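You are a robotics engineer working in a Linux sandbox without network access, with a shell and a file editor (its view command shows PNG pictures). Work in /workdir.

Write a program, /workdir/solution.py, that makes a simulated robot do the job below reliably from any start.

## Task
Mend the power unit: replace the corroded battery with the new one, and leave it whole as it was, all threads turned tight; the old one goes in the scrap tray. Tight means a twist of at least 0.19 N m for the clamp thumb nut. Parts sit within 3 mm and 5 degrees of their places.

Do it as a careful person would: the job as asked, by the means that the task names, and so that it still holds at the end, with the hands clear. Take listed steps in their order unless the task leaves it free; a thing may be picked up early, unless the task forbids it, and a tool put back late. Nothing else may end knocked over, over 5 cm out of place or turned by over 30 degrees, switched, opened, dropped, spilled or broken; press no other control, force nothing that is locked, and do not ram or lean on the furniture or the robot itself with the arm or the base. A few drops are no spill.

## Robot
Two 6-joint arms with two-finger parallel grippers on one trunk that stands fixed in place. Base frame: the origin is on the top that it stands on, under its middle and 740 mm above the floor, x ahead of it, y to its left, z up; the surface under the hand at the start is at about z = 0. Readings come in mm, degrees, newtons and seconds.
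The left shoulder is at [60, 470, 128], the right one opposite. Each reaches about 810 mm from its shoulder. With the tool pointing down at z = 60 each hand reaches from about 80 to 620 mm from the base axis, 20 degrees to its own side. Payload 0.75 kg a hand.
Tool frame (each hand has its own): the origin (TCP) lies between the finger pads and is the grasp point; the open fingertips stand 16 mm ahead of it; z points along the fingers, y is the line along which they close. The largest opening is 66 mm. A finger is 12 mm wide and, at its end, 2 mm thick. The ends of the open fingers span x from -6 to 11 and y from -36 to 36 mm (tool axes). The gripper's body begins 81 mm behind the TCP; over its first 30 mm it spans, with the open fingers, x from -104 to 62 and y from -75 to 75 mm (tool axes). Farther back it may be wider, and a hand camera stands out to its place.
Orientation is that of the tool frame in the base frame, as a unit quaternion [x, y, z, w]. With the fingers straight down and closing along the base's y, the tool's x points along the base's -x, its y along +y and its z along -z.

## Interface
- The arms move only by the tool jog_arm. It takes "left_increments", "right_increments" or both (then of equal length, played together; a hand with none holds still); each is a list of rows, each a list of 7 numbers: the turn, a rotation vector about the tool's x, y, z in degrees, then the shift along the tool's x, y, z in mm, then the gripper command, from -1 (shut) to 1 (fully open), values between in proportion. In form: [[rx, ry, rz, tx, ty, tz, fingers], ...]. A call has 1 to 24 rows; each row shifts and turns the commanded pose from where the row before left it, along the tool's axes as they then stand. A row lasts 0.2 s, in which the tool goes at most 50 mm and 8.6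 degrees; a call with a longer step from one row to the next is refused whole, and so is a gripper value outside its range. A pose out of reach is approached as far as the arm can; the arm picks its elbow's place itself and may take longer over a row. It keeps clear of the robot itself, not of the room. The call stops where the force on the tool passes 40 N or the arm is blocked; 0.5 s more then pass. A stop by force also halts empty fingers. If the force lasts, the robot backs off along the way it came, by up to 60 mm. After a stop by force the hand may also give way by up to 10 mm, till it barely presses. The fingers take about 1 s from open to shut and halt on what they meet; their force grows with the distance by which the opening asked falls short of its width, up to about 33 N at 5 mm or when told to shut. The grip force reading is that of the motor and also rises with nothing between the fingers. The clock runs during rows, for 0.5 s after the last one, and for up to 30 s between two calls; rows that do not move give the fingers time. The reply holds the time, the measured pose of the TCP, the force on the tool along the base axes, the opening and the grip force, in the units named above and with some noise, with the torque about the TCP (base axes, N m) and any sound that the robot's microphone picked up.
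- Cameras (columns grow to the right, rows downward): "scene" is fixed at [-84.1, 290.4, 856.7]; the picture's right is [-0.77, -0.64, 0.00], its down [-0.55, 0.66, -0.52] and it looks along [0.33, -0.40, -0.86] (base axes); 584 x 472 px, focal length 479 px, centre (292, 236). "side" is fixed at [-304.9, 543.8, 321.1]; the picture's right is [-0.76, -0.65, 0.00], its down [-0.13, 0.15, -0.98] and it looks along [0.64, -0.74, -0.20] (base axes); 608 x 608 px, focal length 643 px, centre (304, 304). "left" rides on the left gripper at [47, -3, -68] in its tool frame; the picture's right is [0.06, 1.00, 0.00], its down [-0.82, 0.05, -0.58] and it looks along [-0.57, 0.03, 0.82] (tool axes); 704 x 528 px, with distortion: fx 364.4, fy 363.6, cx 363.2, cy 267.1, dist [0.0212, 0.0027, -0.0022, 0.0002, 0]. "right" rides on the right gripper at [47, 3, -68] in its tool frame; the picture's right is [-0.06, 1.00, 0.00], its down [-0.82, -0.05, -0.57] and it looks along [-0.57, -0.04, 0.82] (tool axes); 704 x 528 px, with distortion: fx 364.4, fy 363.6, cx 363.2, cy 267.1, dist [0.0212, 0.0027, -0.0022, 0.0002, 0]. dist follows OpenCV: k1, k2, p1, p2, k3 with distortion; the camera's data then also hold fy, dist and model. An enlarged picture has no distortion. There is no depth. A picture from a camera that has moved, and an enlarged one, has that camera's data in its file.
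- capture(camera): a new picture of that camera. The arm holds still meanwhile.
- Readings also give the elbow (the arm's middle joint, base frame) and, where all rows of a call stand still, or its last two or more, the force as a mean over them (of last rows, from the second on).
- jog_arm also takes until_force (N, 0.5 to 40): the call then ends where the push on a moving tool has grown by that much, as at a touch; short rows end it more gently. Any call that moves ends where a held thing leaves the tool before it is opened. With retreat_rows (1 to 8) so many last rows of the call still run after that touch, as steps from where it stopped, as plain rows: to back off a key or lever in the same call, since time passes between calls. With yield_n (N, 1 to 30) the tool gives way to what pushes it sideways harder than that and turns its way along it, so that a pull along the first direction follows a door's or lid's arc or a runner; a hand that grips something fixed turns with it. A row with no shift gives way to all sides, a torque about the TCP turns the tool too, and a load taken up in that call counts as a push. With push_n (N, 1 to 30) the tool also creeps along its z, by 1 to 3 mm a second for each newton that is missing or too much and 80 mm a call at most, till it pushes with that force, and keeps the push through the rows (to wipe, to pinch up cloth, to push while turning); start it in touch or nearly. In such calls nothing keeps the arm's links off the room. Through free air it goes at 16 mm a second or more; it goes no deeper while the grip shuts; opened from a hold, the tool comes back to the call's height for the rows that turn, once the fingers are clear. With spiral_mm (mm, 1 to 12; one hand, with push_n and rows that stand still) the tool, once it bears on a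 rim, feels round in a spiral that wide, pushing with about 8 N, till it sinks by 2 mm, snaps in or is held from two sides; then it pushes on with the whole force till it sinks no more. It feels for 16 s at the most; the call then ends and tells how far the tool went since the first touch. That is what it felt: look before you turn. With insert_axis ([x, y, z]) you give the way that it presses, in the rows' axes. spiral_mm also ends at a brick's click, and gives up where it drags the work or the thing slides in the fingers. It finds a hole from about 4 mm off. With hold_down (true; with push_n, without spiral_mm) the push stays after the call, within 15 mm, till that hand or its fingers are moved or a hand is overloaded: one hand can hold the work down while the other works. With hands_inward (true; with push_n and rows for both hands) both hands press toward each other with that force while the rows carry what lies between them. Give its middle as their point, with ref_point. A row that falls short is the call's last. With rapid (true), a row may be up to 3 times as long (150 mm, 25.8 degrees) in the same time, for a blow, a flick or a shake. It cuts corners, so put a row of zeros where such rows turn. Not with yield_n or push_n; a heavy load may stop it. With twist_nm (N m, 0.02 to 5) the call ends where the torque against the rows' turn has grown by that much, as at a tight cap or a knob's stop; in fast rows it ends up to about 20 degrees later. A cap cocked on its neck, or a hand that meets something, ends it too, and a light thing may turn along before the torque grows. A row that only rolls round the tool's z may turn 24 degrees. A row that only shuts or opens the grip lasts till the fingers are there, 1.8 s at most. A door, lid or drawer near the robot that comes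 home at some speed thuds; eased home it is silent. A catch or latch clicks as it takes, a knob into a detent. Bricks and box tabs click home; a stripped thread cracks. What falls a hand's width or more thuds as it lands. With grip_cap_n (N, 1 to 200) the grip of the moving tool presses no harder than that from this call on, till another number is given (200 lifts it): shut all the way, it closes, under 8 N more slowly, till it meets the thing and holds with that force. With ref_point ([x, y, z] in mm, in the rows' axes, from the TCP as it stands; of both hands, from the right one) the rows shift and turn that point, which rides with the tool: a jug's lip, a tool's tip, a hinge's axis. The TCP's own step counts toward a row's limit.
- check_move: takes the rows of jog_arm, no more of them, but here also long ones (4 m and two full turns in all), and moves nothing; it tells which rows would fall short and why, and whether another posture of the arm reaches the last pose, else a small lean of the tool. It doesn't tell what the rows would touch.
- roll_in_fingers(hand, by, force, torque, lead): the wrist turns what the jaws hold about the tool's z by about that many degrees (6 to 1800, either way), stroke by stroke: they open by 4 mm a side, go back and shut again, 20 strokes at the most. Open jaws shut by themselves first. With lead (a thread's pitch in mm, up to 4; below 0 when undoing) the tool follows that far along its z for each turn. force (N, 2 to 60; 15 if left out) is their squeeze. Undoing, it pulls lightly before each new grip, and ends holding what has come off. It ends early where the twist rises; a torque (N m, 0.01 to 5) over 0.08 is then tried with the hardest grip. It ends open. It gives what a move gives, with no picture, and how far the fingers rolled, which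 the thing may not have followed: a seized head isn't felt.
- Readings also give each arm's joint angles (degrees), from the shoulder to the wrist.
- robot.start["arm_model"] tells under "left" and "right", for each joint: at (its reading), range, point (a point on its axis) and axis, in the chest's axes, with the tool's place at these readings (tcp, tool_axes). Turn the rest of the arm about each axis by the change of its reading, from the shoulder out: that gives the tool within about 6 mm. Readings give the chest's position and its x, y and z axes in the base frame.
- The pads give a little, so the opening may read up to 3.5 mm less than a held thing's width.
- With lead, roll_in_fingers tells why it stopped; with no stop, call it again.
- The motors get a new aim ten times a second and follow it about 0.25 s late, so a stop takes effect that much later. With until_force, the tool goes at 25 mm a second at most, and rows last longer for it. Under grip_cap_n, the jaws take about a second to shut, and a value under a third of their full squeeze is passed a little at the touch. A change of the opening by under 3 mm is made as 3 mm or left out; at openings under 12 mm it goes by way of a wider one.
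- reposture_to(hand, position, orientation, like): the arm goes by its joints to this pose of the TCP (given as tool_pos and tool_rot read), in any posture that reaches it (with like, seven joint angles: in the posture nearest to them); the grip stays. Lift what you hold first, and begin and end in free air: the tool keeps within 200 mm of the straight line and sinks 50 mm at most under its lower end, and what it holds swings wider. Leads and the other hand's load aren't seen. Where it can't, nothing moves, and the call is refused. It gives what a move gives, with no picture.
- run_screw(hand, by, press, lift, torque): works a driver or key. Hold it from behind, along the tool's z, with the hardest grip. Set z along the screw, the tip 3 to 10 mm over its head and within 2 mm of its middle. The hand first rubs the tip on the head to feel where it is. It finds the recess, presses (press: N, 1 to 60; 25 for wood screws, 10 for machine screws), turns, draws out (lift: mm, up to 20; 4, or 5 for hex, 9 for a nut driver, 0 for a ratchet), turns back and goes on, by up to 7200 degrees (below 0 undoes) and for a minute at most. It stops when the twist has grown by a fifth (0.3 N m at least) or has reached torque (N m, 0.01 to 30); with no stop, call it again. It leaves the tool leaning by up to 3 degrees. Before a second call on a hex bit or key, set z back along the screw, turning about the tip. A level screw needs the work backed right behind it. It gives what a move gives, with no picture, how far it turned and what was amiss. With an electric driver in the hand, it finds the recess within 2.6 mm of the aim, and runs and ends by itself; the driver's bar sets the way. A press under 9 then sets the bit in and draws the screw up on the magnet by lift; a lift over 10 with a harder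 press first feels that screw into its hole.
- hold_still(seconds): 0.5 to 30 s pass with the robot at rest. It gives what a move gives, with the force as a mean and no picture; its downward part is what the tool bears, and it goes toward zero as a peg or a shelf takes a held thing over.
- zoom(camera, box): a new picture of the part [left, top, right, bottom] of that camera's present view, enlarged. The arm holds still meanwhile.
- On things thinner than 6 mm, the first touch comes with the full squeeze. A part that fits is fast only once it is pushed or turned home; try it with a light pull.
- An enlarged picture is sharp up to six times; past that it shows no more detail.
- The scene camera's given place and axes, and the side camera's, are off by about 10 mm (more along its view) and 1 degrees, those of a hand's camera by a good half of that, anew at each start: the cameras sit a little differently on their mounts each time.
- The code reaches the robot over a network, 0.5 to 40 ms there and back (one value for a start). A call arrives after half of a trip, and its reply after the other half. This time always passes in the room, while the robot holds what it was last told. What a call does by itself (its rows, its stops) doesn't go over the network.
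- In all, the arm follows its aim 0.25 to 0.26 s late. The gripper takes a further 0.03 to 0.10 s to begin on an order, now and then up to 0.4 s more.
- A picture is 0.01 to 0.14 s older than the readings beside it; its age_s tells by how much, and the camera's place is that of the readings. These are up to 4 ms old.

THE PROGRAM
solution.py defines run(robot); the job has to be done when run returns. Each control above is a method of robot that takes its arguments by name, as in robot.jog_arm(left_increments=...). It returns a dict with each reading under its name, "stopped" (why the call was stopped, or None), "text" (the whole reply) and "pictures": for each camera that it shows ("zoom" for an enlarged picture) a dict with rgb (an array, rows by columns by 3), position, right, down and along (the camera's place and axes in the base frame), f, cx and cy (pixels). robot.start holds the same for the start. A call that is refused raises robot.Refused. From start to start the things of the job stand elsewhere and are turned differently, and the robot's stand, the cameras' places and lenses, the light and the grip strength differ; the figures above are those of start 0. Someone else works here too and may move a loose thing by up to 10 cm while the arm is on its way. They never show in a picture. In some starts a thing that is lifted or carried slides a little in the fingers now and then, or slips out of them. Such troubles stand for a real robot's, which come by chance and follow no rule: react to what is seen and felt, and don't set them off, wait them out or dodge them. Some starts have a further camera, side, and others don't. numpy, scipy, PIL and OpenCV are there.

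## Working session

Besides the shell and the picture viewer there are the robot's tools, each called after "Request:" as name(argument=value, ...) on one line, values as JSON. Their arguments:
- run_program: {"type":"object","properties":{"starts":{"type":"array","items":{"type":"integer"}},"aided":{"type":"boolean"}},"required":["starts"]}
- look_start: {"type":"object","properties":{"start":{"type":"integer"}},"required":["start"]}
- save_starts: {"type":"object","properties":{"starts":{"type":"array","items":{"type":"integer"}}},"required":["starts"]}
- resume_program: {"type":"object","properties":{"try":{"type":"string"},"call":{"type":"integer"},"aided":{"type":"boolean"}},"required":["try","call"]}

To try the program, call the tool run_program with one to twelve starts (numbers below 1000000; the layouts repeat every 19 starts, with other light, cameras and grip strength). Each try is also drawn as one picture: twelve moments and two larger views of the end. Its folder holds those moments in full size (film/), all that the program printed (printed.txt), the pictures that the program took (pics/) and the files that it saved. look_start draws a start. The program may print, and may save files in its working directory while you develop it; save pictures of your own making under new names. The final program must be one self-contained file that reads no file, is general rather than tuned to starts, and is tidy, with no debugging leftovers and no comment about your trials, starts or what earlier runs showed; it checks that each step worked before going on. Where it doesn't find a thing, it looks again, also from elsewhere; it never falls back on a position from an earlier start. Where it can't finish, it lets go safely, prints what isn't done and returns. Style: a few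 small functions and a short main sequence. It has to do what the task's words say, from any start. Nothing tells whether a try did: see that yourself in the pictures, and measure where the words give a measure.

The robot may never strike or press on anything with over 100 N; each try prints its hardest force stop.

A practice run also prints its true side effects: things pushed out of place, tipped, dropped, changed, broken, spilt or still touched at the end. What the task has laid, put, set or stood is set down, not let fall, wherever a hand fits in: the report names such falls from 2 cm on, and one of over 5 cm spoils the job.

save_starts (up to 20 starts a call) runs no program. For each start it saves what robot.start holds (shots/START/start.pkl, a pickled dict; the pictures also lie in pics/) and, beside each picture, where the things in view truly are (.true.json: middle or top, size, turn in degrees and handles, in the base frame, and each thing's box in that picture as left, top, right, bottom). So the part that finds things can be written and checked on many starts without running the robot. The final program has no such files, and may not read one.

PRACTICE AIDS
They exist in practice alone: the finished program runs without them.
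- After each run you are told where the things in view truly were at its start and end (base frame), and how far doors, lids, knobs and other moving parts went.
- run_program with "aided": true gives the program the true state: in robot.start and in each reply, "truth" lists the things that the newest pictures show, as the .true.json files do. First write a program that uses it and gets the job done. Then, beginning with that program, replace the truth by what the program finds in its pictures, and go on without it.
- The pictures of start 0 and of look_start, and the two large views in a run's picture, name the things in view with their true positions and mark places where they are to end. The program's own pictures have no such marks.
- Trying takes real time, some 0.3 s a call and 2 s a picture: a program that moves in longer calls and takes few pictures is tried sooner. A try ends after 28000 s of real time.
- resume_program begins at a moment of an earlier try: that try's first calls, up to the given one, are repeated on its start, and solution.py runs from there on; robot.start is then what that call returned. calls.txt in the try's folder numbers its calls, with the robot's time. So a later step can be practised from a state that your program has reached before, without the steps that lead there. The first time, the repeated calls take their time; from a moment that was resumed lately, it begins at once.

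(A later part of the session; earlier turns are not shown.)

```bash
cd /workdir; cat src/c_job.py
```

```text
# ---------------------------------------------------------------- the work place

# How far off a thing may be, along and about its own axes.
SPOTTED, NEARLY, JUST_SEEN = (9, 9, 20, 4, 4, 4), (5, 5, 3, 1.2, 1.2, 3), (2, 2, 1.5, 0.7, 0.7, 1)
IN_FINGERS = (1, 2.5, 2.5, 3, 1, 1)
SWING, PITCH, THREAD = 165, 1.0, 6      # the wrist's turn to either side; mm a turn; mm in all


class Bench:
    """The arms, and what is known of the things before them."""

    def __init__(self, robot):
        self.robot, self.arms = robot, [Arm(robot, "right"), Arm(robot, "left")]
        self.unit, self.tray = Thing("power unit", UNIT, 60), Thing("scrap tray", TRAY, 30)
        self.old = Thing("old battery", battery(GREY), 48, 43, (0, 0, 7), 12)
        self.new = Thing("new battery", battery(GREEN), 48, 43, (0, 0, 7), 12)
        self.bar = Thing("clamp bar", BAR, 19, 18, (0, 0, 59), 18)
        self.nuts = [Thing("thumb nut", NUT, 20, 24, (0, y, 69), 8) for y in STUDS]
        self.connector = Thing("connector", CONNECTOR, 29, 14, (28.6, 0, 59), 7)
        self.things = [self.unit, self.tray, self.old, self.new, self.bar, *self.nuts, self.connector]
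        self.suspect = None
        for part in (self.old, self.bar, *self.nuts, self.connector):
            part.carrier, part.place = self.unit, part.seat

    def bodies(self, thing):
        """A thing and the parts on it, in its own frame."""
        return [(thing.solids, pose())] + [(t.solids, t.place) for t in self.things if t.carrier is thing]

    def besides(self, thing):
        """All else that has been found."""
        return [(t.solids, t.pose) for t in self.things
                if t is not thing and t.carrier is not thing and t.place is not None]

    def use(self, arm):
        for other in self.arms:
            if other is not arm:
                other.rest()
        return arm

    def nearest(self, T):
        return min(self.arms, key=lambda arm: arm.distance(T))

    def look(self, picture, thing, doubt):
        """Bring a thing's pose up to date from a picture."""
        if thing.solids is NUT:
            T, share = fit_rings(picture, thing.pose, round(2 * max(doubt[:2])))
        else:
            T, share = fit_edges(picture, self.bodies(thing), thing.pose, self.besides(thing),
                                 doubt, thing.grip)
        if share < (0.25 if thing.solids is NUT else 0.4):
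            raise Trouble(f"the {thing.name} is not where it was thought to be")
        if not (thing.solids is NUT and thing.carrier and norm(gap(thing.pose, T)[:3]) < 2):
            thing.put(T, thing.carrier)

    def hunches(self, thing):
        """Places to look for a thing: where it was, where a fixed camera sees it, then everywhere."""
        if thing.place is not None:
            yield from thing.pose[:2, 3] + grid((0, -90, 90), [0])
        self.use(None)
        for camera in ("scene", "side"):
            if camera in self.robot.start["pictures"]:
                picture = Picture(self.robot.capture(camera=camera)["pictures"][camera])
                yield spot(picture, self.bodies(thing), (280, 0), (240, 560))[0][:2, 3]
        yield from grid((250, 120, 380), (-100, 150, -350, 350))

    def find(self, thing):
        """Search the table for a thing; gives the arm that saw it and that arm's picture."""
        for middle in self.hunches(thing):
            above = down((*middle, 285), 0) @ pose((30, 0, 0))
            arm = self.use(next((a for a in self.arms if a.held), self.nearest(above)))
            above[:2, 3] += (arm.shoulder - above[:3, 3])[:2] * max(0, 1 - 430 / arm.distance(above))
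            arm.travel(above)
            picture = arm.picture()
            T, score = spot(picture, self.bodies(thing), middle, (140, 140))
            if score > 0.55:
                thing.put(T)
                try:
                    self.look(picture, thing, NEARLY if arm.views else SPOTTED)
                    return arm, picture
                except Trouble as trouble:
                    print(trouble)
        raise Trouble(f"the {thing.name} can't be found")

    def survey(self):
        """Find the unit, calibrate both arms on it, then find the tray and the new battery."""
        self.use(None)
        for arm in self.arms:
            mount_camera(arm)
        self.add_view(*self.find(self.unit))
        for arm in sorted(self.arms, key=lambda arm: -len(arm.views)):
            side = np.sign(arm.shoulder[1])
            for height, yaw in ((210, 0), (150, 90), (140, 0), (150, -90), (160, -170)):
                T = self.unit.pose @ down((15, 20, height), side * yaw)
                T[:2, 3] += (arm.shoulder - T[:3, 3])[:2] * max(0, 1 - 510 / arm.distance(T))
                self.use(arm).travel(T)
                self.add_view(arm, arm.picture())
            if len(arm.views) < 3:
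                raise Trouble(f"the {arm.name} arm could not be calibrated")
        self.find(self.tray)
        self.find(self.new)

    def add_view(self, arm, picture):
        try:
            if not arm.views:
                self.unit.put(spot(picture, self.bodies(self.unit), self.unit.pose[:2, 3], (70, 70))[0])
            self.look(picture, self.unit, NEARLY if len(arm.views) > 1 else SPOTTED)
        except Trouble as trouble:
            return print(trouble)
        arm.views.append((arm.q, inv(picture.place) @ self.unit.pose))
        calibrate(self.arms, self.unit)

    def free_place(self, thing, arms):
        """The nearest pose on the table that these arms reach, with room for thing and gripper."""
        taken = np.vstack([apply(T, a + (b - a) * np.linspace(0, 1, int(norm(b - a) / 8) + 2)[:, None])
                           for solids, T in self.besides(thing) for solid in solids for a, b in solid.edges])
        needs = [(thing.solids, pose())] + [(gripper(thing.width + 20), grasp) for grasp in grasps(thing)]
        unit = gap(pose(), self.unit.pose)
        spots = grid(np.arange(70, unit[0] + 40, 10), np.arange(-450, 451, 10), [0])
        for point in spots[np.argsort(norm(spots - thing.pose[:3, 3], axis=1))]:
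            if (norm(point) > 145 and all(200 < arm.distance(pose(point)) < REACH - 15 for arm in arms)
                    and norm(taken[:, :2] - point[:2], axis=1).min() > 20):
                for T in (pose(point, (0, 0, unit[5] + yaw)) for yaw in (0, 90, -90)):
                    if (not any(covers(body, point) for body in self.besides(thing)) and
                            all(solid.heights(apply(inv(T @ place), taken)).max(1).min() > 12
                                for solids, place in needs for solid in solids)):
                        return T
        raise Trouble(f"there is no room for the {thing.name}")


def covers(body, point):
    solids, T = body
    return solids[0].heights(apply(inv(T), point + (0, 0, 2))).max() < 0


def grasps(thing):
    return [down((0, 0, thing.grip), yaw) for yaw in (90, -90)]


# ---------------------------------------------------------------- the steps

def reach_for(bench, arm, thing, destination):
    """Bring the open fingers around a thing, watching it on the way."""
    grasp = min(grasps(thing), key=lambda grasp: max(
        abs(arm.joints_for(T @ grasp)[5]) for T in (thing.pose, destination)))
    watched = thing.carrier or thing
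    bench.use(arm).open(min(thing.width + 20, 66))
    length = thing.solids[0].corners[:, 1].max()
    arm.travel(thing.pose @ grasp @ pose((length - 25, 0, -70)))
    bench.suspect = watched
    bench.look(arm.picture(), watched, NEARLY)
    arm.move(raised(thing.pose @ grasp, 42))
    arm.settle(raised(thing.pose @ grasp, 20 + thing.solids[0].corners[:, 2].max() - thing.grip + 8), 1)
    bench.look(arm.picture(), watched, JUST_SEEN)
    bench.suspect = None
    arm.settle(thing.pose @ grasp, 0.8)


def close_on(bench, arm, thing):
    arm.open(0)
    if abs(arm.width - thing.width) > 4:
        raise Trouble(f"the fingers missed the {thing.name}")
    held = gap(pose(), inv(thing.pose) @ arm.pose @ pose(turn=(0, 180, 0)))
    arm.held = thing
    thing.put(inv(pose((0, held[1] * (thing.solids is not NUT), held[2]), (0, 0, 90 * np.sign(held[5]))) @ pose(turn=(0, 180, 0))))
    thing.carrier = arm


def lift(bench, arm, thing, height):
    arm.move(raised(arm.pose, height), step=1.5, touching=True)
    arm.move(raised(arm.pose, 10), step=5)
    bench.look(arm.picture(), thing, IN_FINGERS)


def let_go(arm, thing, carrier=None):
    thing.put(thing.pose, carrier)
    arm.move(arm.pose, touching=True)
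    arm.open(min(thing.width + 16, 66))
    arm.move(raised(arm.pose, 35), step=8)


def easiest(arm, nut, destination):
    """A nut is round: count its turn in the fingers so that the wrist gets there most easily."""
    options = [pose(nut.place[:3, 3]) @ pose(turn=Rotation.from_matrix(grasp[:3, :3].T).as_rotvec(degrees=True))
               for grasp in grasps(nut)]
    return min(options, key=lambda T: abs(arm.joints_for(destination @ inv(T))[5]))


def set_down(bench, arm, thing, place):
    if thing.solids is NUT:
        thing.place = easiest(arm, thing, place)
    arm.travel(raised(place, 14) @ inv(thing.place))
    bench.look(arm.picture(), thing, IN_FINGERS)
    arm.move(raised(place, 6) @ inv(thing.place), step=4)
    arm.lower(place @ inv(thing.place), 7)
    let_go(arm, thing)
    flat = gap(pose(), thing.pose)
    thing.put(pose((*flat[:2], place[2, 3]), (0, 0, flat[5])))


def stroke(arm, way, level):
    """Take a new grip on a nut with the TCP at this level, and turn it down (1) or up (-1)."""
    arm.open(34)
    if way * (arm.pose[2, 3] - level) > 2:
        arm.jog([arm.aim + arm.joints_for(raised(arm.pose, -2 * way)) - arm.q])
    arm.twist(-way * SWING)
    arm.open(0)
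    arm.twist(way * SWING)
    print("   stroke", way, gap(pose(), arm.pose)[:3], arm.width, arm.q[5] - arm.aim[5], DEV["reply"][arm.name + "_ft_force"], DEV["reply"][arm.name + "_torque"])


def unscrew(bench, arm, nut):
    """Undo a nut; the fingers keep hold of it once it is free."""
    level, rise = arm.pose[2, 3], 2 * SWING / 360 * PITCH
    for count in range(16):
        stroke(arm, -1, level + min(count * rise, THREAD))
        if (count + 1.6) * rise > THREAD and arm.gives():
            nut.put(inv(down((0, 0, nut.grip), 0)))
            nut.carrier, arm.held = arm, nut
            return
    raise Trouble("the thumb nut does not come off")


def screw_on(bench, arm, nut):
    """Run a nut down its stud and tighten it."""
    level, rise = arm.pose[2, 3], 2 * SWING / 360 * PITCH
    nut.carrier, nut.place = bench.unit, nut.seat
    for count in range(1, 5):
        stroke(arm, 1, level - count * rise)
    arm.open(34)
    arm.twist(0)
    for attempt in range(4):
        reply = arm.read(arm.robot.roll_in_fingers(hand=arm.name, by=540, lead=PITCH, force=25, torque=0.3))
        arm.aim, arm.opening = arm.q - SAG, arm.width
        print(reply["stopped"], gap(bench.unit.pose @ nut.seat, arm.pose)[:3], reply["text"][-300:])
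        if reply["stopped"]:
            break
    arm.open(40)
    arm.move(raised(arm.pose, 25), step=8)


def take_out(bench, part, place=None):
    arm = bench.arms[0] if place is not None else bench.nearest(part.pose)
    place = bench.free_place(part, [arm]) if place is None else place
    reach_for(bench, arm, part, place)
    if part.solids is NUT:
        unscrew(bench, arm, part)
    else:
        close_on(bench, arm, part)
    lift(bench, arm, part, 22 if part is bench.connector else part.entry + 4)
    set_down(bench, arm, part, place)


def fetch(bench, part):
    """Have the other arm set a part down within reach of the arm that is to fit it."""
    seat = bench.unit.pose @ part.seat
    arm = min(bench.arms, key=lambda arm: max(arm.distance(part.pose), arm.distance(seat)))
    if max(arm.distance(part.pose), arm.distance(seat)) > REACH:
        helper, arm = bench.nearest(part.pose), bench.nearest(seat)
        place = bench.free_place(part, bench.arms)
        reach_for(bench, helper, part, place)
        close_on(bench, helper, part)
        lift(bench, helper, part, 5)
        set_down(bench, helper, part, place)
    return arm


def pick_up(bench, part):
    arm = fetch(bench, part)
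    reach_for(bench, arm, part, bench.unit.pose @ part.seat)
    if part.solids is NUT:
        angle = arm.sense * arm.aim[5]
        arm.twist(angle - 90 * np.sign(angle))
        arm.open(0)
        arm.open(40)
        arm.twist(angle)
    close_on(bench, arm, part)
    lift(bench, arm, part, 5)
    return arm


def line_up(bench, arm, part):
    """Hold a part just over its seat."""
    def entry():
        return bench.unit.pose @ raised(part.seat, part.entry) @ inv(part.place)

    if part.solids is NUT:
        part.place = easiest(arm, part, bench.unit.pose @ part.seat)
    arm.travel(raised(entry(), 25))
    picture = arm.picture()
    bench.look(picture, part, IN_FINGERS)
    bench.look(picture, bench.unit, NEARLY)
    arm.settle(arm.hover(entry(), 6), 1)
    bench.look(arm.picture(), bench.unit, JUST_SEEN)
    if part.solids is NUT:
        before = part.pose
        arm.twist(-SWING)
        part.place = part.place @ pose(turn=(0, 0, gap(part.pose, before)[5]))
    arm.settle(arm.hover(entry(), 5))


def home(bench, arm, part):
    """Push a part that has found its way in down to its seat; whether it got there."""
    seat = bench.unit.pose @ part.seat
    if part.solids is NUT:
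        arm.move(raised(arm.pose, -1.5), touching=True)
        print("   back", gap(seat, arm.pose)[:3], arm.force)
        arm.twist(SWING)
        print("   forth", gap(seat, arm.pose)[:3], arm.force)
        return not arm.gives()
    goal = seat @ inv(part.place)
    heard = arm.lower(goal, 32 if part is bench.connector else 22)
    print("seated", gap(seat, part.pose))
    return gap(seat, part.pose)[2] < 2.5


def put_in(bench, part):
    arm = pick_up(bench, part)
    for attempt in range(6):
        line_up(bench, arm, part)
        touched = arm.dip(9, 5)
        print("dipped", touched, gap(bench.unit.pose @ part.seat, part.pose))
        if touched and attempt:
            arm.feel_around()
        if home(bench, arm, part):
            break
        arm.move(raised(arm.pose, 20), step=5)
    else:
        raise Trouble(f"the {part.name} does not go in")
    if part.solids is NUT:
        return screw_on(bench, arm, part)
    let_go(arm, part, bench.unit)
    part.place = part.seat


def persist(bench, step):
    for attempt in range(3):
        try:
            return step()
        except Trouble as trouble:
            print("trouble:", trouble)
            if not bench.suspect:
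                raise
            bench.find(bench.suspect)
            bench.suspect = None
    raise Trouble("gave up")


def steps(bench):
    return [("survey", bench.survey), ("fetch", lambda: fetch(bench, bench.new)),
            ("conn", lambda: take_out(bench, bench.connector)),
            ("nut0", lambda: take_out(bench, bench.nuts[0])), ("nut1", lambda: take_out(bench, bench.nuts[1])),
            ("bar", lambda: take_out(bench, bench.bar)),
            ("old", lambda: take_out(bench, bench.old, raised(bench.tray.pose, 4))),
            ("NEW", lambda: put_in(bench, bench.new)), ("BAR", lambda: put_in(bench, bench.bar)),
            ("NUT1", lambda: put_in(bench, bench.nuts[1])), ("NUT0", lambda: put_in(bench, bench.nuts[0])),
            ("CONN", lambda: put_in(bench, bench.connector)), ("rest", lambda: bench.use(None))]
```

```bash
cd /workdir; cat src/z_hooks.py; echo ------; cat src/x2.py; echo ------; cat tools/mk.sh; echo -----; cat tools/lg.py; ls tools runs
```

```text
# ================================================================ DEV HOOKS
import pickle, os, time, traceback
np.set_printoptions(precision=1, suppress=True, linewidth=200)
DEV = dict(n=0, calls=0, truth=[], t=0, last=None)
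class Spy:
    def __init__(s, robot): s.r = robot; s.start = robot.start; s.Refused = robot.Refused
    def __getattr__(s, k):
        f = getattr(s.r, k)
        def call(**kw):
            r = f(**kw); DEV['calls'] += 1; DEV['t'] = r.get('time', DEV['t']); DEV['reply'] = r
            if r.get('truth'): DEV['truth'] = r['truth']
            if k != 'capture':
                with open('log.pkl', 'ab') as fh: pickle.dump((DEV['calls'], k, kw, {a: b for a, b in r.items() if a not in ('pictures', 'text')}), fh)
            extra = [l for l in r['text'].split('\n') if l and not l.startswith(('left', 'right', 'chest', 'time', 'picture', 'truth'))] if k != 'capture' else []
            if extra: print('    #%d' % DEV['calls'], k, kw.get('by', ''), [e[:230] for e in extra])
            return r
        return call
def truth(name):
    key = {'power unit': 'lock power', 'old battery': 'corroded', 'clamp bar': 'clamp bar'}.get(name, name)
    return ' '.join(f"{np.array(t['centre']).astype(int)}y{t['yaw']:.0f}t{t['tilt']}" for t in DEV['truth'] if key in t['name'] and 'centre' in t)
def overlay(picture, bodies, T, others, name):
    im = picture.image[:, :, ::-1].clip(0, 255).astype(np.uint8).copy()
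    try:
        if bodies[0][0] is NUT:
            a = np.arange(24) * np.pi / 12; px = np.vstack([picture.pixels(T, np.c_[r * np.cos(a), r * np.sin(a), 12 + 0 * a]) for r in (3.3, 11.3)]); ok = px[:, 0] > 0
        else:
            P, px, N, st = outline(picture, bodies, T, others, 5); m, f = nearest_edges(picture, px, N, st, 2); ok = f & (abs(m) < 1)
        for p, o in zip(px, ok): cv2.circle(im, tuple(np.round(p * 8).astype(int).tolist()), 8, (0, 255, 0) if o else (0, 0, 255), -1, cv2.LINE_AA, 3)
    except Trouble: pass
    cv2.imwrite(name + '.jpg', im, [1, 88])
def wrap(name, after):
    f = globals()[name]
    def g(*a, **k):
        r = f(*a, **k); after(r, *a, **k); return r
    globals()[name] = g
wrap('fit_edges', lambda r, *a: DEV.update(last=r)); wrap('fit_rings', lambda r, *a: DEV.update(last=r))
wrap('spot', lambda r, p, b, m, s: print('   spot', np.array(m), gap(pose(), r[0])[[0, 1, 5]], round(float(r[1]), 2)))
wrap('mount_camera', lambda r, arm: print('   mount', arm.name, round(DEV['last'][1], 2), arm.mount[:3, 3]))
def after_cal(r, arms, unit):
    if sum(len(a.views) for a in arms) > 10 or VERBOSE > 1:
        for a in arms: print('   cal', a.name, a.offset, gap(a.rough_mount, a.mount), 'res', np.array([norm(gap(a.chain(q + a.offset)[0] @ a.mount @ s, unit.pose)[:3]) for q, s in a.views]))
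wrap('calibrate', after_cal)
_look = Bench.look
def look(s, picture, thing, doubt):
    DEV['n'] += 1; before = thing.pose; DEV['last'] = None; bodies, others = s.bodies(thing), s.besides(thing)
    try: return _look(s, picture, thing, doubt)
    finally:
        T, q = DEV['last'] or (before, -1)
        tag = 'L%03d' % DEV['n']; overlay(picture, bodies, T, others, tag)
        pickle.dump(dict(rgb=cv2.imencode('.png', picture.raw)[1], K=(picture.focal, picture.centre, picture.dist), place=picture.place, fingers=picture.fingers[0][1], width=picture.w, name=thing.name, guess=before, T=T, doubt=doubt,
                         things=[(t.name, None if t.place is None else t.pose, t.carrier and t.carrier.name) for t in s.things]), open(tag + '.pkl', 'wb'))
        print(f'  {tag} #{DEV["calls"]} {thing.name[:9]:9s} q{q:.2f} d', gap(pose(), inv(before) @ T), 'at', gap(pose(), T), truth(thing.name))
Bench.look = look
_init = Picture.__init__
def pinit(s, data, *a): _init(s, data, *a); s.raw = data['rgb']
Picture.__init__ = pinit
_picture = Arm.picture
def picture(s):
    p = _picture(s); p.w = s.width; return p
Arm.picture = picture
_settle = Arm.settle
def settle(s, goal, *a):
    n = DEV['calls']; _settle(s, goal, *a); print('   settle', s.name, DEV['calls'] - n, gap(goal, s.pose))
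Arm.settle = settle
_lower = Arm.lower
def lower(s, goal, *a):
    try: return _lower(s, goal, *a)
    finally: print('   lower', gap(goal, s.pose), 'F', DEV['reply'].get(s.name + '_ft_force'))
Arm.lower = lower
wrap('close_on', lambda r, b, arm, t: print('   closed', arm.name, arm.width, gap(pose(), t.place)))
_fp = Bench.free_place
def fp(s, thing, arms):
    t = time.process_time(); T = _fp(s, thing, arms); print('   place', thing.name, gap(s.unit.pose, T)[[0, 1, 5]], round(time.process_time() - t, 1), 's'); return T
Bench.free_place = fp
def save(bench, name):
    ref = lambda c: None if c is None else ('a', bench.arms.index(c)) if c in bench.arms else ('t', bench.things.index(c))
    pickle.dump(dict(arms=[{k: v for k, v in a.__dict__.items() if k not in ('robot', 'held')} for a in bench.arms], held=[ref(a.held) for a in bench.arms],
                     things=[(t.place, ref(t.carrier), {k: v for k, v in t.__dict__.items() if k in ('turns', 'tight')}) for t in bench.things], calls=DEV['calls']), open(f'st_{name}.pkl', 'wb'))
def restore(robot, f):
    d = pickle.load(open(f, 'rb')); start = robot.start; robot.start = pickle.load(open('/workdir/shots/0/start.pkl', 'rb')); bench = Bench(robot)
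    ref = lambda c: None if c is None else (bench.arms if c[0] == 'a' else bench.things)[c[1]]
    for a, v, h in zip(bench.arms, d['arms'], d['held']): a.__dict__.update(v); a.held = ref(h); a.read(start)
    for t, (p, c, e) in zip(bench.things, d['things']): t.place, t.carrier = p, ref(c); t.__dict__.update(e)
    DEV['calls'] = d['calls']; return bench
def run(robot):
    robot = Spy(robot); bench = restore(robot, '/workdir/runs/%s/st_%s.pkl' % RESUME) if RESUME else Bench(robot)
    if 'experiment' in globals(): return experiment(bench)
    todo = steps(bench); names = [n for n, f in todo]
    try:
        for name, step in todo[names.index(RESUME[1]) if RESUME else 0:names.index(LAST) + 1 if LAST else None]:
            print(f'== {name} call {DEV["calls"]} t {DEV["t"]} cpu {time.process_time():.0f}'); save(bench, name); persist(bench, step)
    except Trouble as e:
        print('TROUBLE', e, 'call', DEV['calls']); print(''.join(traceback.format_tb(e.__traceback__)[1:5])); save(bench, 'trouble')
    print('== end call', DEV['calls']); save(bench, 'end')
------
def say(bench, arm, nut, tag):
    rep = DEV['reply']; seat = bench.unit.pose @ nut.seat
    print('%-5s' % tag, DEV['calls'], gap(seat, arm.pose)[:3].round(1), 'w', arm.width, 'T', rep[arm.name + '_torque'][2], [(t['yaw'], t['foot_top_z'][0]) for t in DEV['truth'] if 'nut' in t['name']], [(t['foot_top_z'], t['tilt']) for t in DEV['truth'] if 'bar' in t['name']])
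def relax(arm):
    arm.jog([np.r_[arm.q[:5], arm.aim[5]]])
def regrip(arm, joints, angle):
    arm.open(44)
    if arm.width < 31: print('slow', arm.width); arm.open(44)
    goal = arm.chain(np.r_[joints[:5], arm.q[5]] + arm.offset)[0]
    for count in range(6):
        if norm(gap(arm.pose, goal)[:3]) < (1.3 if count else 1.8): break
        arm.move(goal, step=3)
        print('      fix', gap(goal, arm.pose)[:3])
    arm.twist(angle)
    arm.open(0)
def screw_on(bench, arm, nut):
    seat = bench.unit.pose @ nut.seat
    say(bench, arm, nut, 'first')
    relax(arm)
    T = arm.pose; T[:3, 3] = seat[:3, 3] + (0, 0, 21); joints = arm.joints_for(T)
    nut.carrier, nut.place = bench.unit, nut.seat
    for count in range(1, 6):
        regrip(arm, joints, -SWING); say(bench, arm, nut, 'shut'); arm.twist(SWING); say(bench, arm, nut, 'stroke')
        if arm.width < 10: return
    for k in range(2):
        regrip(arm, joints, -SWING); say(bench, arm, nut, 'shut')
        for a in range(-135, 166, 15):
            arm.twist(a); say(bench, arm, nut, '%.0f' % a)
            if norm(gap(seat, arm.pose)[:2]) > 5 or DEV['reply'][arm.name + '_torque'][2] > 0.38 or any(t['tilt'] > 1 for t in DEV['truth'] if 'bar' in t['name']): return
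def experiment(bench):
    np.set_printoptions(precision=2, suppress=True, linewidth=220, sign=' ', floatmode='fixed')
    for n in bench.nuts: n.place[2, 3] = 0
    bench.old.place[2, 3] = 4; put_in(bench, bench.old); save(bench, 'BAR')
    put_in(bench, bench.bar); save(bench, 'NUT1')
    put_in(bench, bench.nuts[1])
------
#!/bin/bash
# mk.sh 'RESUME' 'LAST' [experiment file]
cd /workdir/src; { cat a_base.py b_arm.py c_job.py; echo; echo "RESUME=${1:-None}; LAST=${2:-None}; VERBOSE=${V:-1}"; cat z_hooks.py; [ -n "$3" ] && cat $3; } > ../solution.py; python3 -m py_compile ../solution.py && echo built
-----
import sys, pickle, numpy as np
def load(f):
    out = []
    with open(f, 'rb') as fh:
        while True:
            try: out.append(pickle.load(fh))
            except EOFError: return out
run, a, b = sys.argv[1], int(sys.argv[2]), int(sys.argv[3]); key = sys.argv[4] if len(sys.argv) > 4 else 'zzz'
for n, k, kw, r in load(f'/workdir/runs/{run}/log.pkl'):
    if a <= n <= b:
        h = 'left' if 'left_increments' in kw or kw.get('hand') == 'left' else 'right'
        rows = kw.get(h + '_increments', [[0]*7])
        print(n, k[:3], h[0], r.get('time'), len(rows), np.round(np.sum(rows, 0)[:6], 1).tolist(), round(rows[-1][6], 2), '->', r[h + '_tool_pos'], 'w', r[h + '_gripper_width'], r[h + '_grasp_force'], 'F', r[h + '_ft_force'], 'T', r[h+'_torque'][2], (r['stopped'] or '')[:60], [(t['centre'], t['tilt']) for t in r.get('truth', []) if key in t['name']])
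runs:
002_start0
003_start0
004_start0
004_start1
004_start2
004_start3
005_start0
006_start0
007_start0
008_start0
009_start0
010_start0
011_start0
012_start0
013_start0
014_start0
015_start0
016_start0
017_start0
018_start0
019_start0
020_start0
021_start0
022_start0
023_start0
024_start0
025_start0
026_start0
027_start0
028_start0
029_start0
030_start0
031_start0
032_start0
033_start0
034_start0
035_start0
036_start0
037_start0
038_start0
039_start0
040_start0
041_start0
042_start0
043_start0
044_start0
045_start0
046_start0
047_start0
048_start0
049_start0
050_start0
051_start0

tools:
lg.py
mk.sh
mont.py
nz.py
nz3.py
```

View /workdir/start0/pics/000_scene.png

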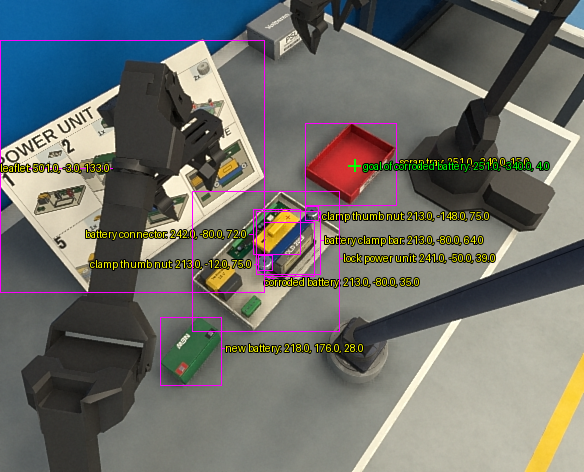

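```bash
cd /workdir; ls runs/028_start0 | head -40; tail -60 runs/028_start0/printed.txt; cat shots/0/pics/*scene*.true.json | head -120
```

```text
L001.jpg
L001.pkl
L002.jpg
L002.pkl
L003.jpg
L003.pkl
L004.jpg
L004.pkl
L005.jpg
L005.pkl
L006.jpg
L006.pkl
L007.jpg
L007.pkl
L008.jpg
L008.pkl
L009.jpg
L009.pkl
L010.jpg
L010.pkl
L011.jpg
L011.pkl
L012.jpg
L012.pkl
L013.jpg
L013.pkl
L014.jpg
L014.pkl
L015.jpg
L015.pkl
L016.jpg
L016.pkl
L017.jpg
L017.pkl
L018.jpg
L018.pkl
L019.jpg
L019.pkl
L020.jpg
L020.pkl
   settle right 3 [ 0.1  0.3 -1.   0.1  0.1 -0.2]
   closed right 22.9 [   0.    -0.    17.5  127.3 -127.3   -0. ]
  L012 #515 thumb nut q0.38 d [-0.7  0.3  0.  -0.  -0.  -0. ] at [ 150.2 -250.6   11.4    0.3   -0.    -1.3] [213 -12  75]y-97t0 [ 143 -247   17]y-125t0
  L013 #518 thumb nut q0.45 d [-0.5  0.2 -0.   0.   0.  -0. ] at [ 218.2 -150.6  102.3   -0.2    0.1    0. ] [213 -12  75]y-97t0 [ 212 -148  108]y-123t1
  L014 #518 power uni q0.94 d [ 1.3  1.2 -1.1  0.1 -0.1 -0.3] at [220.  -81.5  -0.9  -0.   -0.1  -0.5] [241 -50  39]y-90t0
   settle right 2 [-0.5  0.4 -2.5 -0.2  0.1  0.1]
  L015 #521 power uni q0.93 d [-1.1 -0.8  0.2  0.   0.1 -0. ] at [218.9 -82.4  -0.7   0.   -0.   -0.5] [241 -50  39]y-90t0
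   settle right 5 [-0.1  0.2 -0.9  0.1  0.2  0.1]
      dip [ 218.4 -148.9   97.8] [0.6, 0.4, 0.9]
      dip [ 218.6 -148.9   97.9] [-0.1, -2.0, -0.2]
      dip [ 218.6 -148.9   97.8] [0.3, -0.1, 1.1]
      dip [ 218.6 -148.9   97.7] [0.3, 0.8, 1.4]
      dip [ 218.6 -149.1   95.3] [-1.0, -0.1, 0.7]
      dip [ 218.9 -149.7   94.1] [-1.1, -0.9, 1.2]
      dip [ 218.9 -149.6   92.6] [-1.3, -4.3, 2.8]
      dip [ 218.9 -149.5   92.6] [-2.0, -5.1, 4.3]
dipped True [ 0.8  0.9  6.8  0.1 -0.3  0.2]
   back [ 0.7  0.9 24.3] [-1.8, -2.8, 5.6]
   forth [-0.4  1.4 23.1] [-0.9, -1.2, 2.4]
      pull 2 [-0. -0. -0.] [-0.6, -0.9, -9.2]
      pull 4 [-0. -0. -0.] [1.2, -0.7, -14.2]
   stroke 1 [ 218.1 -149.2   88.5] 22.9 -0.8347342689457946 [0.4, -0.3, -0.3] [-0.14, -0.01, 0.01]
   stroke 1 [ 218.5 -149.1   87.9] 22.9 -0.8894599178901785 [2.0, 3.4, -0.2] [-0.1, 0.09, 0.03]
   stroke 1 [ 218.3 -149.    86.9] 22.9 -0.8006789614045147 [0.4, 0.6, 0.8] [-0.11, 0.19, 0.01]
   stroke 1 [ 218.4 -148.5   86.4] 23.3 -0.782526195092828 [0.3, 3.2, -6.3] [-0.04, 0.13, -0.01]
    #559 roll_in_fingers 540 ['fingers rolled: 332.0', 'strokes: 7', 'stopped: the twist at the wrist rose to the torque asked for']
the twist at the wrist rose to the torque asked for [-1.  -2.3 16.5] _force: 0.1
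right_joint angles: [61.8, 5.8, 0.0, 111.0, 3.4, 67.2, 2.5]
right_elbow: [101.9, -391.1, 419.9]
chest position: [-0.0, 0.1, 128.1]
chest axes: [[1.0, 0.0, 0.0], [0.0, 1.0, 0.0], [0.0, 0.0, 1.0]]
fingers rolled: 332.0
strokes: 7
stopped: the twist at the wrist rose to the torque asked for
== CONN call 561 t 885.7 cpu 4
  L016 #565 connector q0.95 d [ 7.   0.1 -1.2 -0.6 -0.2  0.6] at [ 138.2 -177.3   -1.3   -0.1   -0.4    0.4] [ 131 -173   13]y-89t0
   settle right 2 [ 0.7  0.6  0.1  0.  -0.   0. ]
  L017 #569 connector q0.97 d [-0.4  1.   1.2 -0.2  0.  -0. ] at [ 137.7 -176.3   -0.1   -0.3   -0.4    0.4] [ 131 -173   13]y-89t0
   settle right 2 [-0.3 -0.1 -1.   0.1 -0.   0.1]
   closed right 12.9 [   0.8   -0.    28.2  127.3 -127.3   -0. ]
  L018 #575 connector q0.80 d [-0.3  1.3  0.  -0.1  0.1 -1. ] at [ 135.5 -173.7   11.2   -0.    -0.6   -0.7] [ 129 -170   24]y-90t0
  L019 #579 connector q0.72 d [ 0.1 -0.2  0.6 -0.4 -0.2 -0.1] at [249.5 -81.7  92.8  -0.2  -0.2  -0.3] [244 -80 105]y-90t0
  L020 #579 power uni q0.82 d [-1.1  1.  -0.4  0.   0.1 -0.1] at [217.8 -81.4  -1.1   0.1   0.1  -0.6] [240 -50  39]y-90t0
   settle right 6 [ 0.3  0.1  2.4  0.2 -0.4  0. ]
  L021 #586 power uni q0.85 d [-0.4 -0.1  0.9  0.1 -0.2 -0. ] at [217.5 -81.5  -0.3   0.1  -0.1  -0.7] [240 -50  39]y-90t0
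   settle right 4 [ 0.1 -0.3 -0.3 -0.2 -0.1 -0.2]
      dip [246.4 -82.4  98. ] [-1.7, -4.3, -0.5]
      dip [246.4 -82.2  98.1] [-1.3, -2.9, -0.1]
      dip [246.5 -81.9  96.6] [-1.2, -0.6, -0.2]
      dip [246.9 -82.   94.6] [-2.0, -3.2, -0.5]
      dip [246.8 -82.   94. ] [-1.3, -1.8, 0.8]
      dip [247.  -81.8  93.1] [-1.4, -1.2, -0.4]
      dip [246.8 -81.9  91.5] [-2.9, -5.2, 2.3]
      dip [246.9 -81.9  91.5] [-0.9, -1.5, 7.4]
dipped True [ 1.   0.6  5.2 -0.1 -0.5 -0.3]
    #605 jog_arm  ['heard: snap']
   lower [-0.2 -0.3  1.2  1.5 -0.8 -0. ] F [-6.4, -13.1, 34.1]
seated [ 0.1  0.4  1.2  1.5 -0.8 -0. ]
== rest call 613 t 942.8 cpu 5
== end call 614
{"time_s": 0.0, "things": [{"name": "new battery", "centre": [218.0, 176.0, 28.0], "size": [97.0, 43.0, 55.0], "yaw": 94.0, "tilt": 0, "foot_top_z": [0.0, 55.0], "box": [160, 317, 221, 385]}, {"name": "battery clamp bar", "centre": [213.0, -80.0, 64.0], "size": [164.0, 18.0, 10.0], "yaw": -90.0, "tilt": 0, "foot_top_z": [59.0, 69.0], "box": [256, 211, 320, 274]}, {"name": "clamp thumb nut", "centre": [213.0, -12.0, 75.0], "size": [25.0, 24.0, 12.0], "yaw": -90.0, "tilt": 0, "foot_top_z": [69.0, 81.0], "box": [258, 255, 272, 270]}, {"name": "clamp thumb nut", "centre": [213.0, -148.0, 75.0], "size": [25.0, 24.0, 12.0], "yaw": -90.0, "tilt": 0, "foot_top_z": [69.0, 81.0], "box": [305, 206, 318, 220]}, {"name": "battery connector", "centre": [242.0, -80.0, 72.0], "size": [92.0, 38.0, 26.0], "yaw": -90.0, "tilt": 0, "foot_top_z": [59.0, 85.0], "box": [253, 209, 300, 254]}, {"name": "corroded battery", "centre": [213.0, -80.0, 35.0], "size": [97.0, 43.0, 55.0], "yaw": -90.0, "tilt": 0, "foot_top_z": [7.0, 62.0], "box": [264, 222, 314, 276]}, {"name": "scrap tray", "top": [251.0, -340.0, 4.0], "size": [160.0, 110.0], "yaw":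 -90.0}, {"name": "lock power unit", "centre": [241.0, -50.0, 39.0], "size": [260.0, 150.0, 77.0], "yaw": -90.0, "tilt": 0, "foot_top_z": [0.0, 77.0], "box": [192, 191, 339, 331]}, {"name": "leaflet", "centre": [501.0, -3.0, 133.0], "size": [420.0, 193.0, 265.0], "yaw": -98.0, "tilt": 0, "foot_top_z": [0.0, 265.0], "box": [0, 40, 264, 292]}, {"name": "scrap tray", "centre": [251.0, -340.0, 15.0], "size": [170.0, 120.0, 30.0], "yaw": -90.0, "tilt": 0, "foot_top_z": [0.0, 30.0], "box": [305, 123, 396, 205]}]}
```

```bash
cd /workdir; cat tools/nz3.py; for r in 051 046 045; do echo == $r; grep -v -e '^  L' -e dip -e settle -e pull runs/${r}_start0/printed.txt | cut -c1-170 | tail -45; done
```

```text
import sys; sys.argv += ['0','0']
exec(open('/workdir/tools/lg.py').read().split('run, a, b')[0])
out=[]
for n, k, kw, r in load(f'/workdir/runs/{sys.argv[1]}/log.pkl'):
    t=[int(t['yaw']) for t in r.get('truth', []) if ('nut' in t['name'] and 60<t['foot_top_z'][0]<80)]
    h = 'left' if 'left_increments' in kw or kw.get('hand') == 'left' else 'right'
    rows = kw.get(h + '_increments', [[0]*7]); turn=np.sum(rows, 0)[2]
    if r[h+'_gripper_width']<25: out.append(f"{turn:+.0f}:{t}:{r[h+'_torque'][2]:.2f}/{r[h+'_gripper_width']}".replace(' ',''))
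    elif out and out[-1]!='\n|': out.append('\n|')
print(' '.join(out))
== 051
      fix [-0.62  0.70 -2.34]
shut  487 [  0.40   1.30  19.40] w 23.7 T 0.01 [(11.0, 72.0), (-124.0, 0.0)] [([59.0, 69.0], 0)]
stroke 488 [-0.90  1.90 19.10] w 22.9 T 0.04 [(49.0, 71.0), (-124.0, 0.0)] [([59.0, 69.0], 0)]
      fix [-0.33  1.12 -1.08]
      fix [ 0.43 -0.42  1.18]
      fix [ 0.25 -1.37  2.15]
      fix [ 0.81  0.13  0.13]
shut  495 [-0.30  0.70 19.90] w 23.3 T -0.01 [(49.0, 71.0), (-124.0, 0.0)] [([59.0, 69.0], 0)]
stroke 496 [  0.00   0.30  19.40] w 22.9 T 0.02 [(84.0, 70.0), (-124.0, 0.0)] [([59.0, 69.0], 0)]
shut  499 [-0.20  0.50 21.10] w 23.3 T -0.02 [(85.0, 70.0), (-124.0, 0.0)] [([59.0, 69.0], 0)]
-135  500 [-0.60  0.40 21.00] w 22.9 T 0.02 [(56.0, 70.0), (-124.0, 0.0)] [([59.0, 69.0], 0)]
-120  501 [-1.10  0.50 21.00] w 22.9 T 0.01 [(42.0, 70.0), (-124.0, 0.0)] [([59.0, 69.0], 0)]
-105  502 [-1.30  0.70 20.90] w 22.9 T -0.05 [(28.0, 70.0), (-124.0, 0.0)] [([59.0, 69.0], 0)]
-90   503 [-1.40  0.90 21.00] w 22.9 T 0.03 [(13.0, 70.0), (-124.0, 0.0)] [([59.0, 69.0], 0)]
-75   504 [-1.40  1.10 20.90] w 22.9 T 0.01 [(-2.0, 70.0), (-124.0, 0.0)] [([59.0, 69.0], 0)]
-60   505 [-1.40  1.50 20.80] w 22.9 T 0.03 [(-17.0, 70.0), (-124.0, 0.0)] [([59.0, 69.0], 0)]
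-45   506 [-1.20  1.70 20.90] w 22.9 T 0.05 [(-32.0, 70.0), (-124.0, 0.0)] [([59.0, 69.0], 0)]
-30   507 [-1.00  2.00 20.80] w 22.9 T 0.02 [(-47.0, 70.0), (-124.0, 0.0)] [([59.0, 69.0], 0)]
-15   508 [-0.70  2.20 20.70] w 22.9 T 0.06 [(-62.0, 70.0), (-124.0, 0.0)] [([59.0, 69.0], 0)]
0     509 [-0.50  2.40 20.80] w 22.9 T 0.03 [(-76.0, 70.0), (-124.0, 0.0)] [([59.0, 69.0], 0)]
15    510 [-0.20  2.40 20.80] w 22.9 T 0.05 [(-91.0, 70.0), (-124.0, 0.0)] [([59.0, 69.0], 0)]
30    511 [  0.00   2.40  20.60] w 22.9 T 0.04 [(-106.0, 70.0), (-124.0, 0.0)] [([59.0, 69.0], 0)]
45    512 [  0.30   2.30  20.60] w 22.9 T 0.07 [(-121.0, 70.0), (-124.0, 0.0)] [([59.0, 69.0], 0)]
60    513 [  0.80   1.90  21.00] w 22.9 T 0.02 [(-136.0, 70.0), (-124.0, 0.0)] [([59.0, 69.0], 0)]
75    514 [  1.10   1.60  20.90] w 22.9 T 0.08 [(-151.0, 70.0), (-124.0, 0.0)] [([59.0, 69.0], 0)]
90    515 [  1.20   1.50  20.60] w 22.9 T 0.04 [(-166.0, 70.0), (-124.0, 0.0)] [([59.0, 69.0], 0)]
105   516 [  1.20   1.20  20.60] w 22.9 T 0.0 [(179.0, 70.0), (-124.0, 0.0)] [([59.0, 69.0], 0)]
120   517 [  0.70   0.80  20.70] w 22.9 T 0.05 [(165.0, 70.0), (-124.0, 0.0)] [([59.0, 69.0], 0)]
135   518 [  0.50   0.60  20.60] w 22.9 T 0.04 [(150.0, 70.0), (-124.0, 0.0)] [([59.0, 69.0], 0)]
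150   519 [  0.20   0.40  20.60] w 22.9 T 0.04 [(135.0, 69.0), (-124.0, 0.0)] [([59.0, 69.0], 0)]
165   520 [  0.30   0.20  20.40] w 22.9 T 0.04 [(120.0, 69.0), (-124.0, 0.0)] [([59.0, 69.0], 0)]
shut  523 [-0.30  0.50 22.20] w 23.3 T -0.03 [(120.0, 69.0), (-124.0, 0.0)] [([59.0, 69.0], 0)]
-135  524 [-1.10  0.30 22.20] w 22.9 T 0.03 [(92.0, 69.0), (-124.0, 0.0)] [([59.0, 69.0], 0)]
-120  525 [-1.50  0.30 22.30] w 22.9 T 0.03 [(79.0, 69.0), (-124.0, 0.0)] [([59.0, 69.0], 0)]
-105  526 [-1.60  0.70 22.00] w 22.9 T 0.02 [(64.0, 69.0), (-124.0, 0.0)] [([59.0, 69.0], 0)]
-90   527 [-1.80  1.00 22.00] w 22.9 T 0.04 [(49.0, 69.0), (-124.0, 0.0)] [([59.0, 69.0], 0)]
-75   528 [-1.90  1.30 22.30] w 22.9 T 0.02 [(34.0, 69.0), (-124.0, 0.0)] [([59.0, 69.0], 0)]
-60   529 [-1.90  1.70 22.20] w 22.9 T 0.03 [(19.0, 69.0), (-124.0, 0.0)] [([59.0, 69.0], 0)]
-45   530 [-1.70  1.90 21.90] w 22.9 T 0.03 [(4.0, 69.0), (-124.0, 0.0)] [([59.0, 69.0], 0)]
-30   531 [-1.50  2.30 21.80] w 22.9 T -0.04 [(-11.0, 69.0), (-124.0, 0.0)] [([59.0, 69.0], 0)]
-15   532 [-1.00  2.70 21.90] w 22.9 T 0.06 [(-26.0, 69.0), (-124.0, 0.0)] [([59.0, 69.0], 0)]
0     533 [-0.60  2.80 21.90] w 22.9 T 0.08 [(-41.0, 69.0), (-124.0, 0.0)] [([59.0, 69.0], 0)]
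15    534 [-0.30  2.70 21.80] w 22.9 T 0.17 [(-53.0, 69.0), (-124.0, 0.0)] [([59.0, 69.0], 0)]
30    535 [-0.20  2.30 21.70] w 22.9 T 0.32 [(-63.0, 69.0), (-124.0, 0.0)] [([59.0, 69.0], 0)]
45    536 [  0.20   2.50  21.90] w 23.7 T 0.45 [(-68.0, 69.0), (-124.0, 0.0)] [([59.0, 70.0], 0)]
== 046
stroke 407 [  0.10   1.30  20.10] w 22.9 T 0.01 [(87.0, 74.0), (-124.0, 0.0)] [([59.0, 69.0], 0)]
      fix [-1.49 -0.12 -1.41]
      fix [-0.38  1.37  0.96]
      fix [ 0.81 -0.31  1.05]
      fix [ 0.60 -0.04 -0.34]
shut  415 [  0.30   1.60  20.00] w 23.3 T -0.02 [(87.0, 74.0), (-124.0, 0.0)] [([59.0, 69.0], 0)]
stroke 416 [  0.10   1.30  19.40] w 22.9 T 0.05 [(123.0, 73.0), (-124.0, 0.0)] [([59.0, 69.0], 0)]
      fix [ 1.27  0.86 -2.22]
      fix [-0.28 -0.29 -2.21]
      fix [-0.38 -0.29 -2.01]
      fix [-0.59  0.11 -1.92]
      fix [-0.87  1.20 -1.49]
      fix [ 0.62 -0.14  0.34]
shut  426 [  0.10   0.50  20.80] w 22.9 T -0.03 [(124.0, 73.0), (-124.0, 0.0)] [([59.0, 69.0], 0)]
stroke 427 [  0.30   0.50  20.50] w 22.9 T 0.02 [(158.0, 72.0), (-124.0, 0.0)] [([59.0, 69.0], 0)]
shut  430 [  0.20   0.20  21.90] w 23.3 T -0.04 [(158.0, 72.0), (-124.0, 0.0)] [([59.0, 69.0], 0)]
stroke 431 [  0.70   0.00  21.60] w 22.9 T -0.02 [(-167.0, 71.0), (-124.0, 0.0)] [([59.0, 69.0], 0)]
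shut  434 [  0.00   0.10  22.60] w 23.3 T 0.03 [(-166.0, 71.0), (-124.0, 0.0)] [([59.0, 69.0], 0)]
stroke 435 [ 0.70 -0.20 22.60] w 22.9 T 0.01 [(-131.0, 70.0), (-124.0, 0.0)] [([59.0, 69.0], 0)]
      fix [ 0.41  0.52 -0.55]
shut  440 [-0.00  1.80 20.30] w 23.3 T 0.0 [(-131.0, 70.0), (-124.0, 0.0)] [([59.0, 69.0], 0)]
-135  441 [  0.50   1.70  20.30] w 23.3 T 0.02 [(-160.0, 70.0), (-124.0, 0.0)] [([59.0, 69.0], 0)]
-120  442 [  1.10   1.40  20.50] w 23.3 T 0.02 [(-175.0, 70.0), (-124.0, 0.0)] [([59.0, 69.0], 0)]
-105  443 [  1.20   1.20  20.50] w 23.3 T 0.03 [(171.0, 70.0), (-124.0, 0.0)] [([59.0, 69.0], 0)]
-90   444 [  1.30   1.00  20.60] w 23.3 T 0.07 [(156.0, 70.0), (-124.0, 0.0)] [([59.0, 69.0], 0)]
-75   445 [  1.10   0.80  20.60] w 23.3 T 0.08 [(141.0, 70.0), (-124.0, 0.0)] [([59.0, 69.0], 0)]
-60   446 [  1.10   0.60  20.50] w 23.3 T 0.07 [(126.0, 70.0), (-124.0, 0.0)] [([59.0, 69.0], 0)]
-45   447 [  0.90   0.40  20.50] w 23.3 T 0.02 [(112.0, 70.0), (-124.0, 0.0)] [([59.0, 69.0], 0)]
-30   448 [  0.70   0.30  20.50] w 23.3 T 0.02 [(97.0, 70.0), (-124.0, 0.0)] [([59.0, 69.0], 0)]
-15   449 [  0.40   0.80  20.40] w 22.9 T 0.04 [(84.0, 70.0), (-124.0, 0.0)] [([59.0, 69.0], 0)]
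0     450 [  0.40   0.70  20.30] w 22.9 T 0.02 [(70.0, 69.0), (-124.0, 0.0)] [([59.0, 69.0], 0)]
15    451 [  0.30   0.70  20.30] w 22.9 T 0.07 [(55.0, 69.0), (-124.0, 0.0)] [([59.0, 69.0], 0)]
30    452 [  0.20   0.70  20.30] w 22.9 T 0.05 [(40.0, 69.0), (-124.0, 0.0)] [([59.0, 69.0], 0)]
45    453 [  0.10   0.70  20.30] w 22.9 T 0.05 [(25.0, 69.0), (-124.0, 0.0)] [([59.0, 69.0], 0)]
60    454 [  0.00   0.70  20.40] w 22.9 T 0.04 [(11.0, 69.0), (-124.0, 0.0)] [([59.0, 69.0], 0)]
75    455 [-0.10  0.80 20.20] w 22.9 T 0.07 [(-4.0, 69.0), (-124.0, 0.0)] [([59.0, 69.0], 0)]
90    456 [-0.10  0.90 20.30] w 22.9 T 0.08 [(-19.0, 69.0), (-124.0, 0.0)] [([59.0, 69.0], 0)]
105   457 [-0.10  0.90 20.20] w 22.9 T 0.03 [(-34.0, 69.0), (-124.0, 0.0)] [([59.0, 69.0], 0)]
120   458 [-0.10  1.00 20.20] w 22.9 T 0.04 [(-49.0, 69.0), (-124.0, 0.0)] [([59.0, 69.0], 0)]
135   459 [-0.10  1.10 20.20] w 22.9 T 0.06 [(-64.0, 69.0), (-124.0, 0.0)] [([59.0, 69.0], 0)]
150   460 [-0.10  1.20 20.10] w 22.9 T 0.03 [(-79.0, 69.0), (-124.0, 0.0)] [([59.0, 69.0], 0)]
165   461 [  0.00   1.30  20.10] w 22.9 T 0.02 [(-94.0, 69.0), (-124.0, 0.0)] [([59.0, 69.0], 0)]
shut  464 [  0.30   1.20  22.10] w 23.3 T -0.06 [(-93.0, 69.0), (-124.0, 0.0)] [([59.0, 69.0], 0)]
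-135  465 [  0.40   1.10  22.10] w 22.9 T 0.29 [(-116.0, 69.0), (-124.0, 0.0)] [([59.0, 69.0], 0)]
-120  466 [  0.20   0.80  22.00] w 23.3 T 0.51 [(-124.0, 69.0), (-124.0, 0.0)] [([59.0, 69.0], 0)]
== 045
   closed left 22.9 [   0.00    0.00   20.18 -127.28 -127.28    0.00]
   back [  0.28   0.13  26.77] [-1.5, 4.1, 2.8]
   forth [  0.09   0.11  25.87] [0.2, 2.8, 2.3]
first 289 [  0.10   0.20  25.90] w 22.9 T 0.02 [(-94.0, 74.0), (-124.0, 0.0)] [([59.0, 69.0], 0)]
      fix [ 0.85 -0.75  2.15]
      fix [ 0.85 -0.64  1.92]
      fix [ 0.66 -0.65  1.72]
      fix [-0.02  0.52  0.17]
shut  298 [  0.20   2.40  20.90] w 22.9 T -0.03 [(-92.0, 74.0), (-124.0, 0.0)] [([59.0, 69.0], 0)]
stroke 299 [-1.90  2.70 20.00] w 22.9 T 0.03 [(-58.0, 73.0), (-124.0, 0.0)] [([59.0, 69.0], 0)]
      fix [-1.52  0.50 -0.61]
      fix [-1.30  0.68 -3.34]
      fix [ 0.18  0.70 -2.50]
      fix [ 1.17  0.95 -1.42]
      fix [ 1.11  0.07 -0.05]
shut  308 [-0.10 -0.10 21.70] w 22.9 T 0.0 [(-58.0, 73.0), (-124.0, 0.0)] [([59.0, 69.0], 0)]
stroke 309 [ 0.40 -0.10 21.00] w 22.9 T 0.02 [(-24.0, 72.0), (-124.0, 0.0)] [([59.0, 69.0], 0)]
shut  312 [-0.10 -0.60 21.70] w 22.9 T -0.04 [(-23.0, 72.0), (-124.0, 0.0)] [([59.0, 69.0], 0)]
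stroke 313 [ 0.80 -0.60 21.30] w 22.9 T 0.03 [(11.0, 71.0), (-124.0, 0.0)] [([59.0, 69.0], 0)]
shut  316 [-0.30 -0.70 22.10] w 23.3 T -0.03 [(12.0, 71.0), (-124.0, 0.0)] [([59.0, 69.0], 0)]
stroke 317 [ 0.50 -0.70 21.10] w 22.9 T 0.01 [(46.0, 70.0), (-124.0, 0.0)] [([59.0, 69.0], 0)]
      fix [ 0.18 -1.54  2.22]
      fix [-0.48 -0.08  0.45]
shut  323 [-0.30  0.10 21.10] w 23.7 T -0.02 [(46.0, 70.0), (-124.0, 0.0)] [([59.0, 69.0], 0)]
stroke 324 [ 0.30 -0.40 20.50] w 22.9 T 0.02 [(83.0, 70.0), (-124.0, 0.0)] [([59.0, 69.0], 0)]
shut  327 [-0.30  1.00 21.60] w 23.7 T 0.01 [(83.0, 70.0), (-124.0, 0.0)] [([59.0, 69.0], 0)]
-135  328 [-0.30  1.00 21.40] w 23.7 T 0.04 [(53.0, 69.0), (-124.0, 0.0)] [([59.0, 69.0], 0)]
-120  329 [-0.30  1.00 21.40] w 23.7 T 0.03 [(39.0, 69.0), (-124.0, 0.0)] [([59.0, 69.0], 0)]
-105  330 [-0.30  1.00 21.40] w 23.7 T 0.06 [(23.0, 69.0), (-124.0, 0.0)] [([59.0, 69.0], 0)]
-90   331 [-0.30  1.00 21.40] w 23.7 T 0.06 [(9.0, 69.0), (-124.0, 0.0)] [([59.0, 69.0], 0)]
-75   332 [-0.20  1.00 21.30] w 23.7 T 0.01 [(-7.0, 69.0), (-124.0, 0.0)] [([59.0, 69.0], 0)]
-60   333 [-0.20  1.00 21.30] w 23.7 T 0.04 [(-21.0, 69.0), (-124.0, 0.0)] [([59.0, 69.0], 0)]
-45   334 [-0.20  0.90 21.20] w 23.7 T 0.03 [(-36.0, 69.0), (-124.0, 0.0)] [([59.0, 69.0], 0)]
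-30   335 [-0.30  0.90 21.20] w 23.7 T 0.04 [(-51.0, 69.0), (-124.0, 0.0)] [([59.0, 69.0], 0)]
-15   336 [-0.30  0.90 21.10] w 23.7 T 0.06 [(-66.0, 69.0), (-124.0, 0.0)] [([59.0, 69.0], 0)]
0     337 [-0.30  0.90 21.10] w 23.7 T 0.04 [(-81.0, 69.0), (-124.0, 0.0)] [([59.0, 69.0], 0)]
15    338 [-0.30  1.00 21.00] w 23.7 T 0.03 [(-96.0, 69.0), (-124.0, 0.0)] [([59.0, 69.0], 0)]
30    339 [-0.20  1.10 21.00] w 22.9 T 0.03 [(-107.0, 69.0), (-124.0, 0.0)] [([59.0, 69.0], 0)]
45    340 [-0.10  1.30 21.10] w 22.9 T 0.23 [(-116.0, 69.0), (-124.0, 0.0)] [([59.0, 69.0], 0)]
60    341 [  0.10   1.70  21.20] w 22.9 T 0.46 [(-126.0, 69.0), (-124.0, 0.0)] [([59.0, 69.0], 0)]
```

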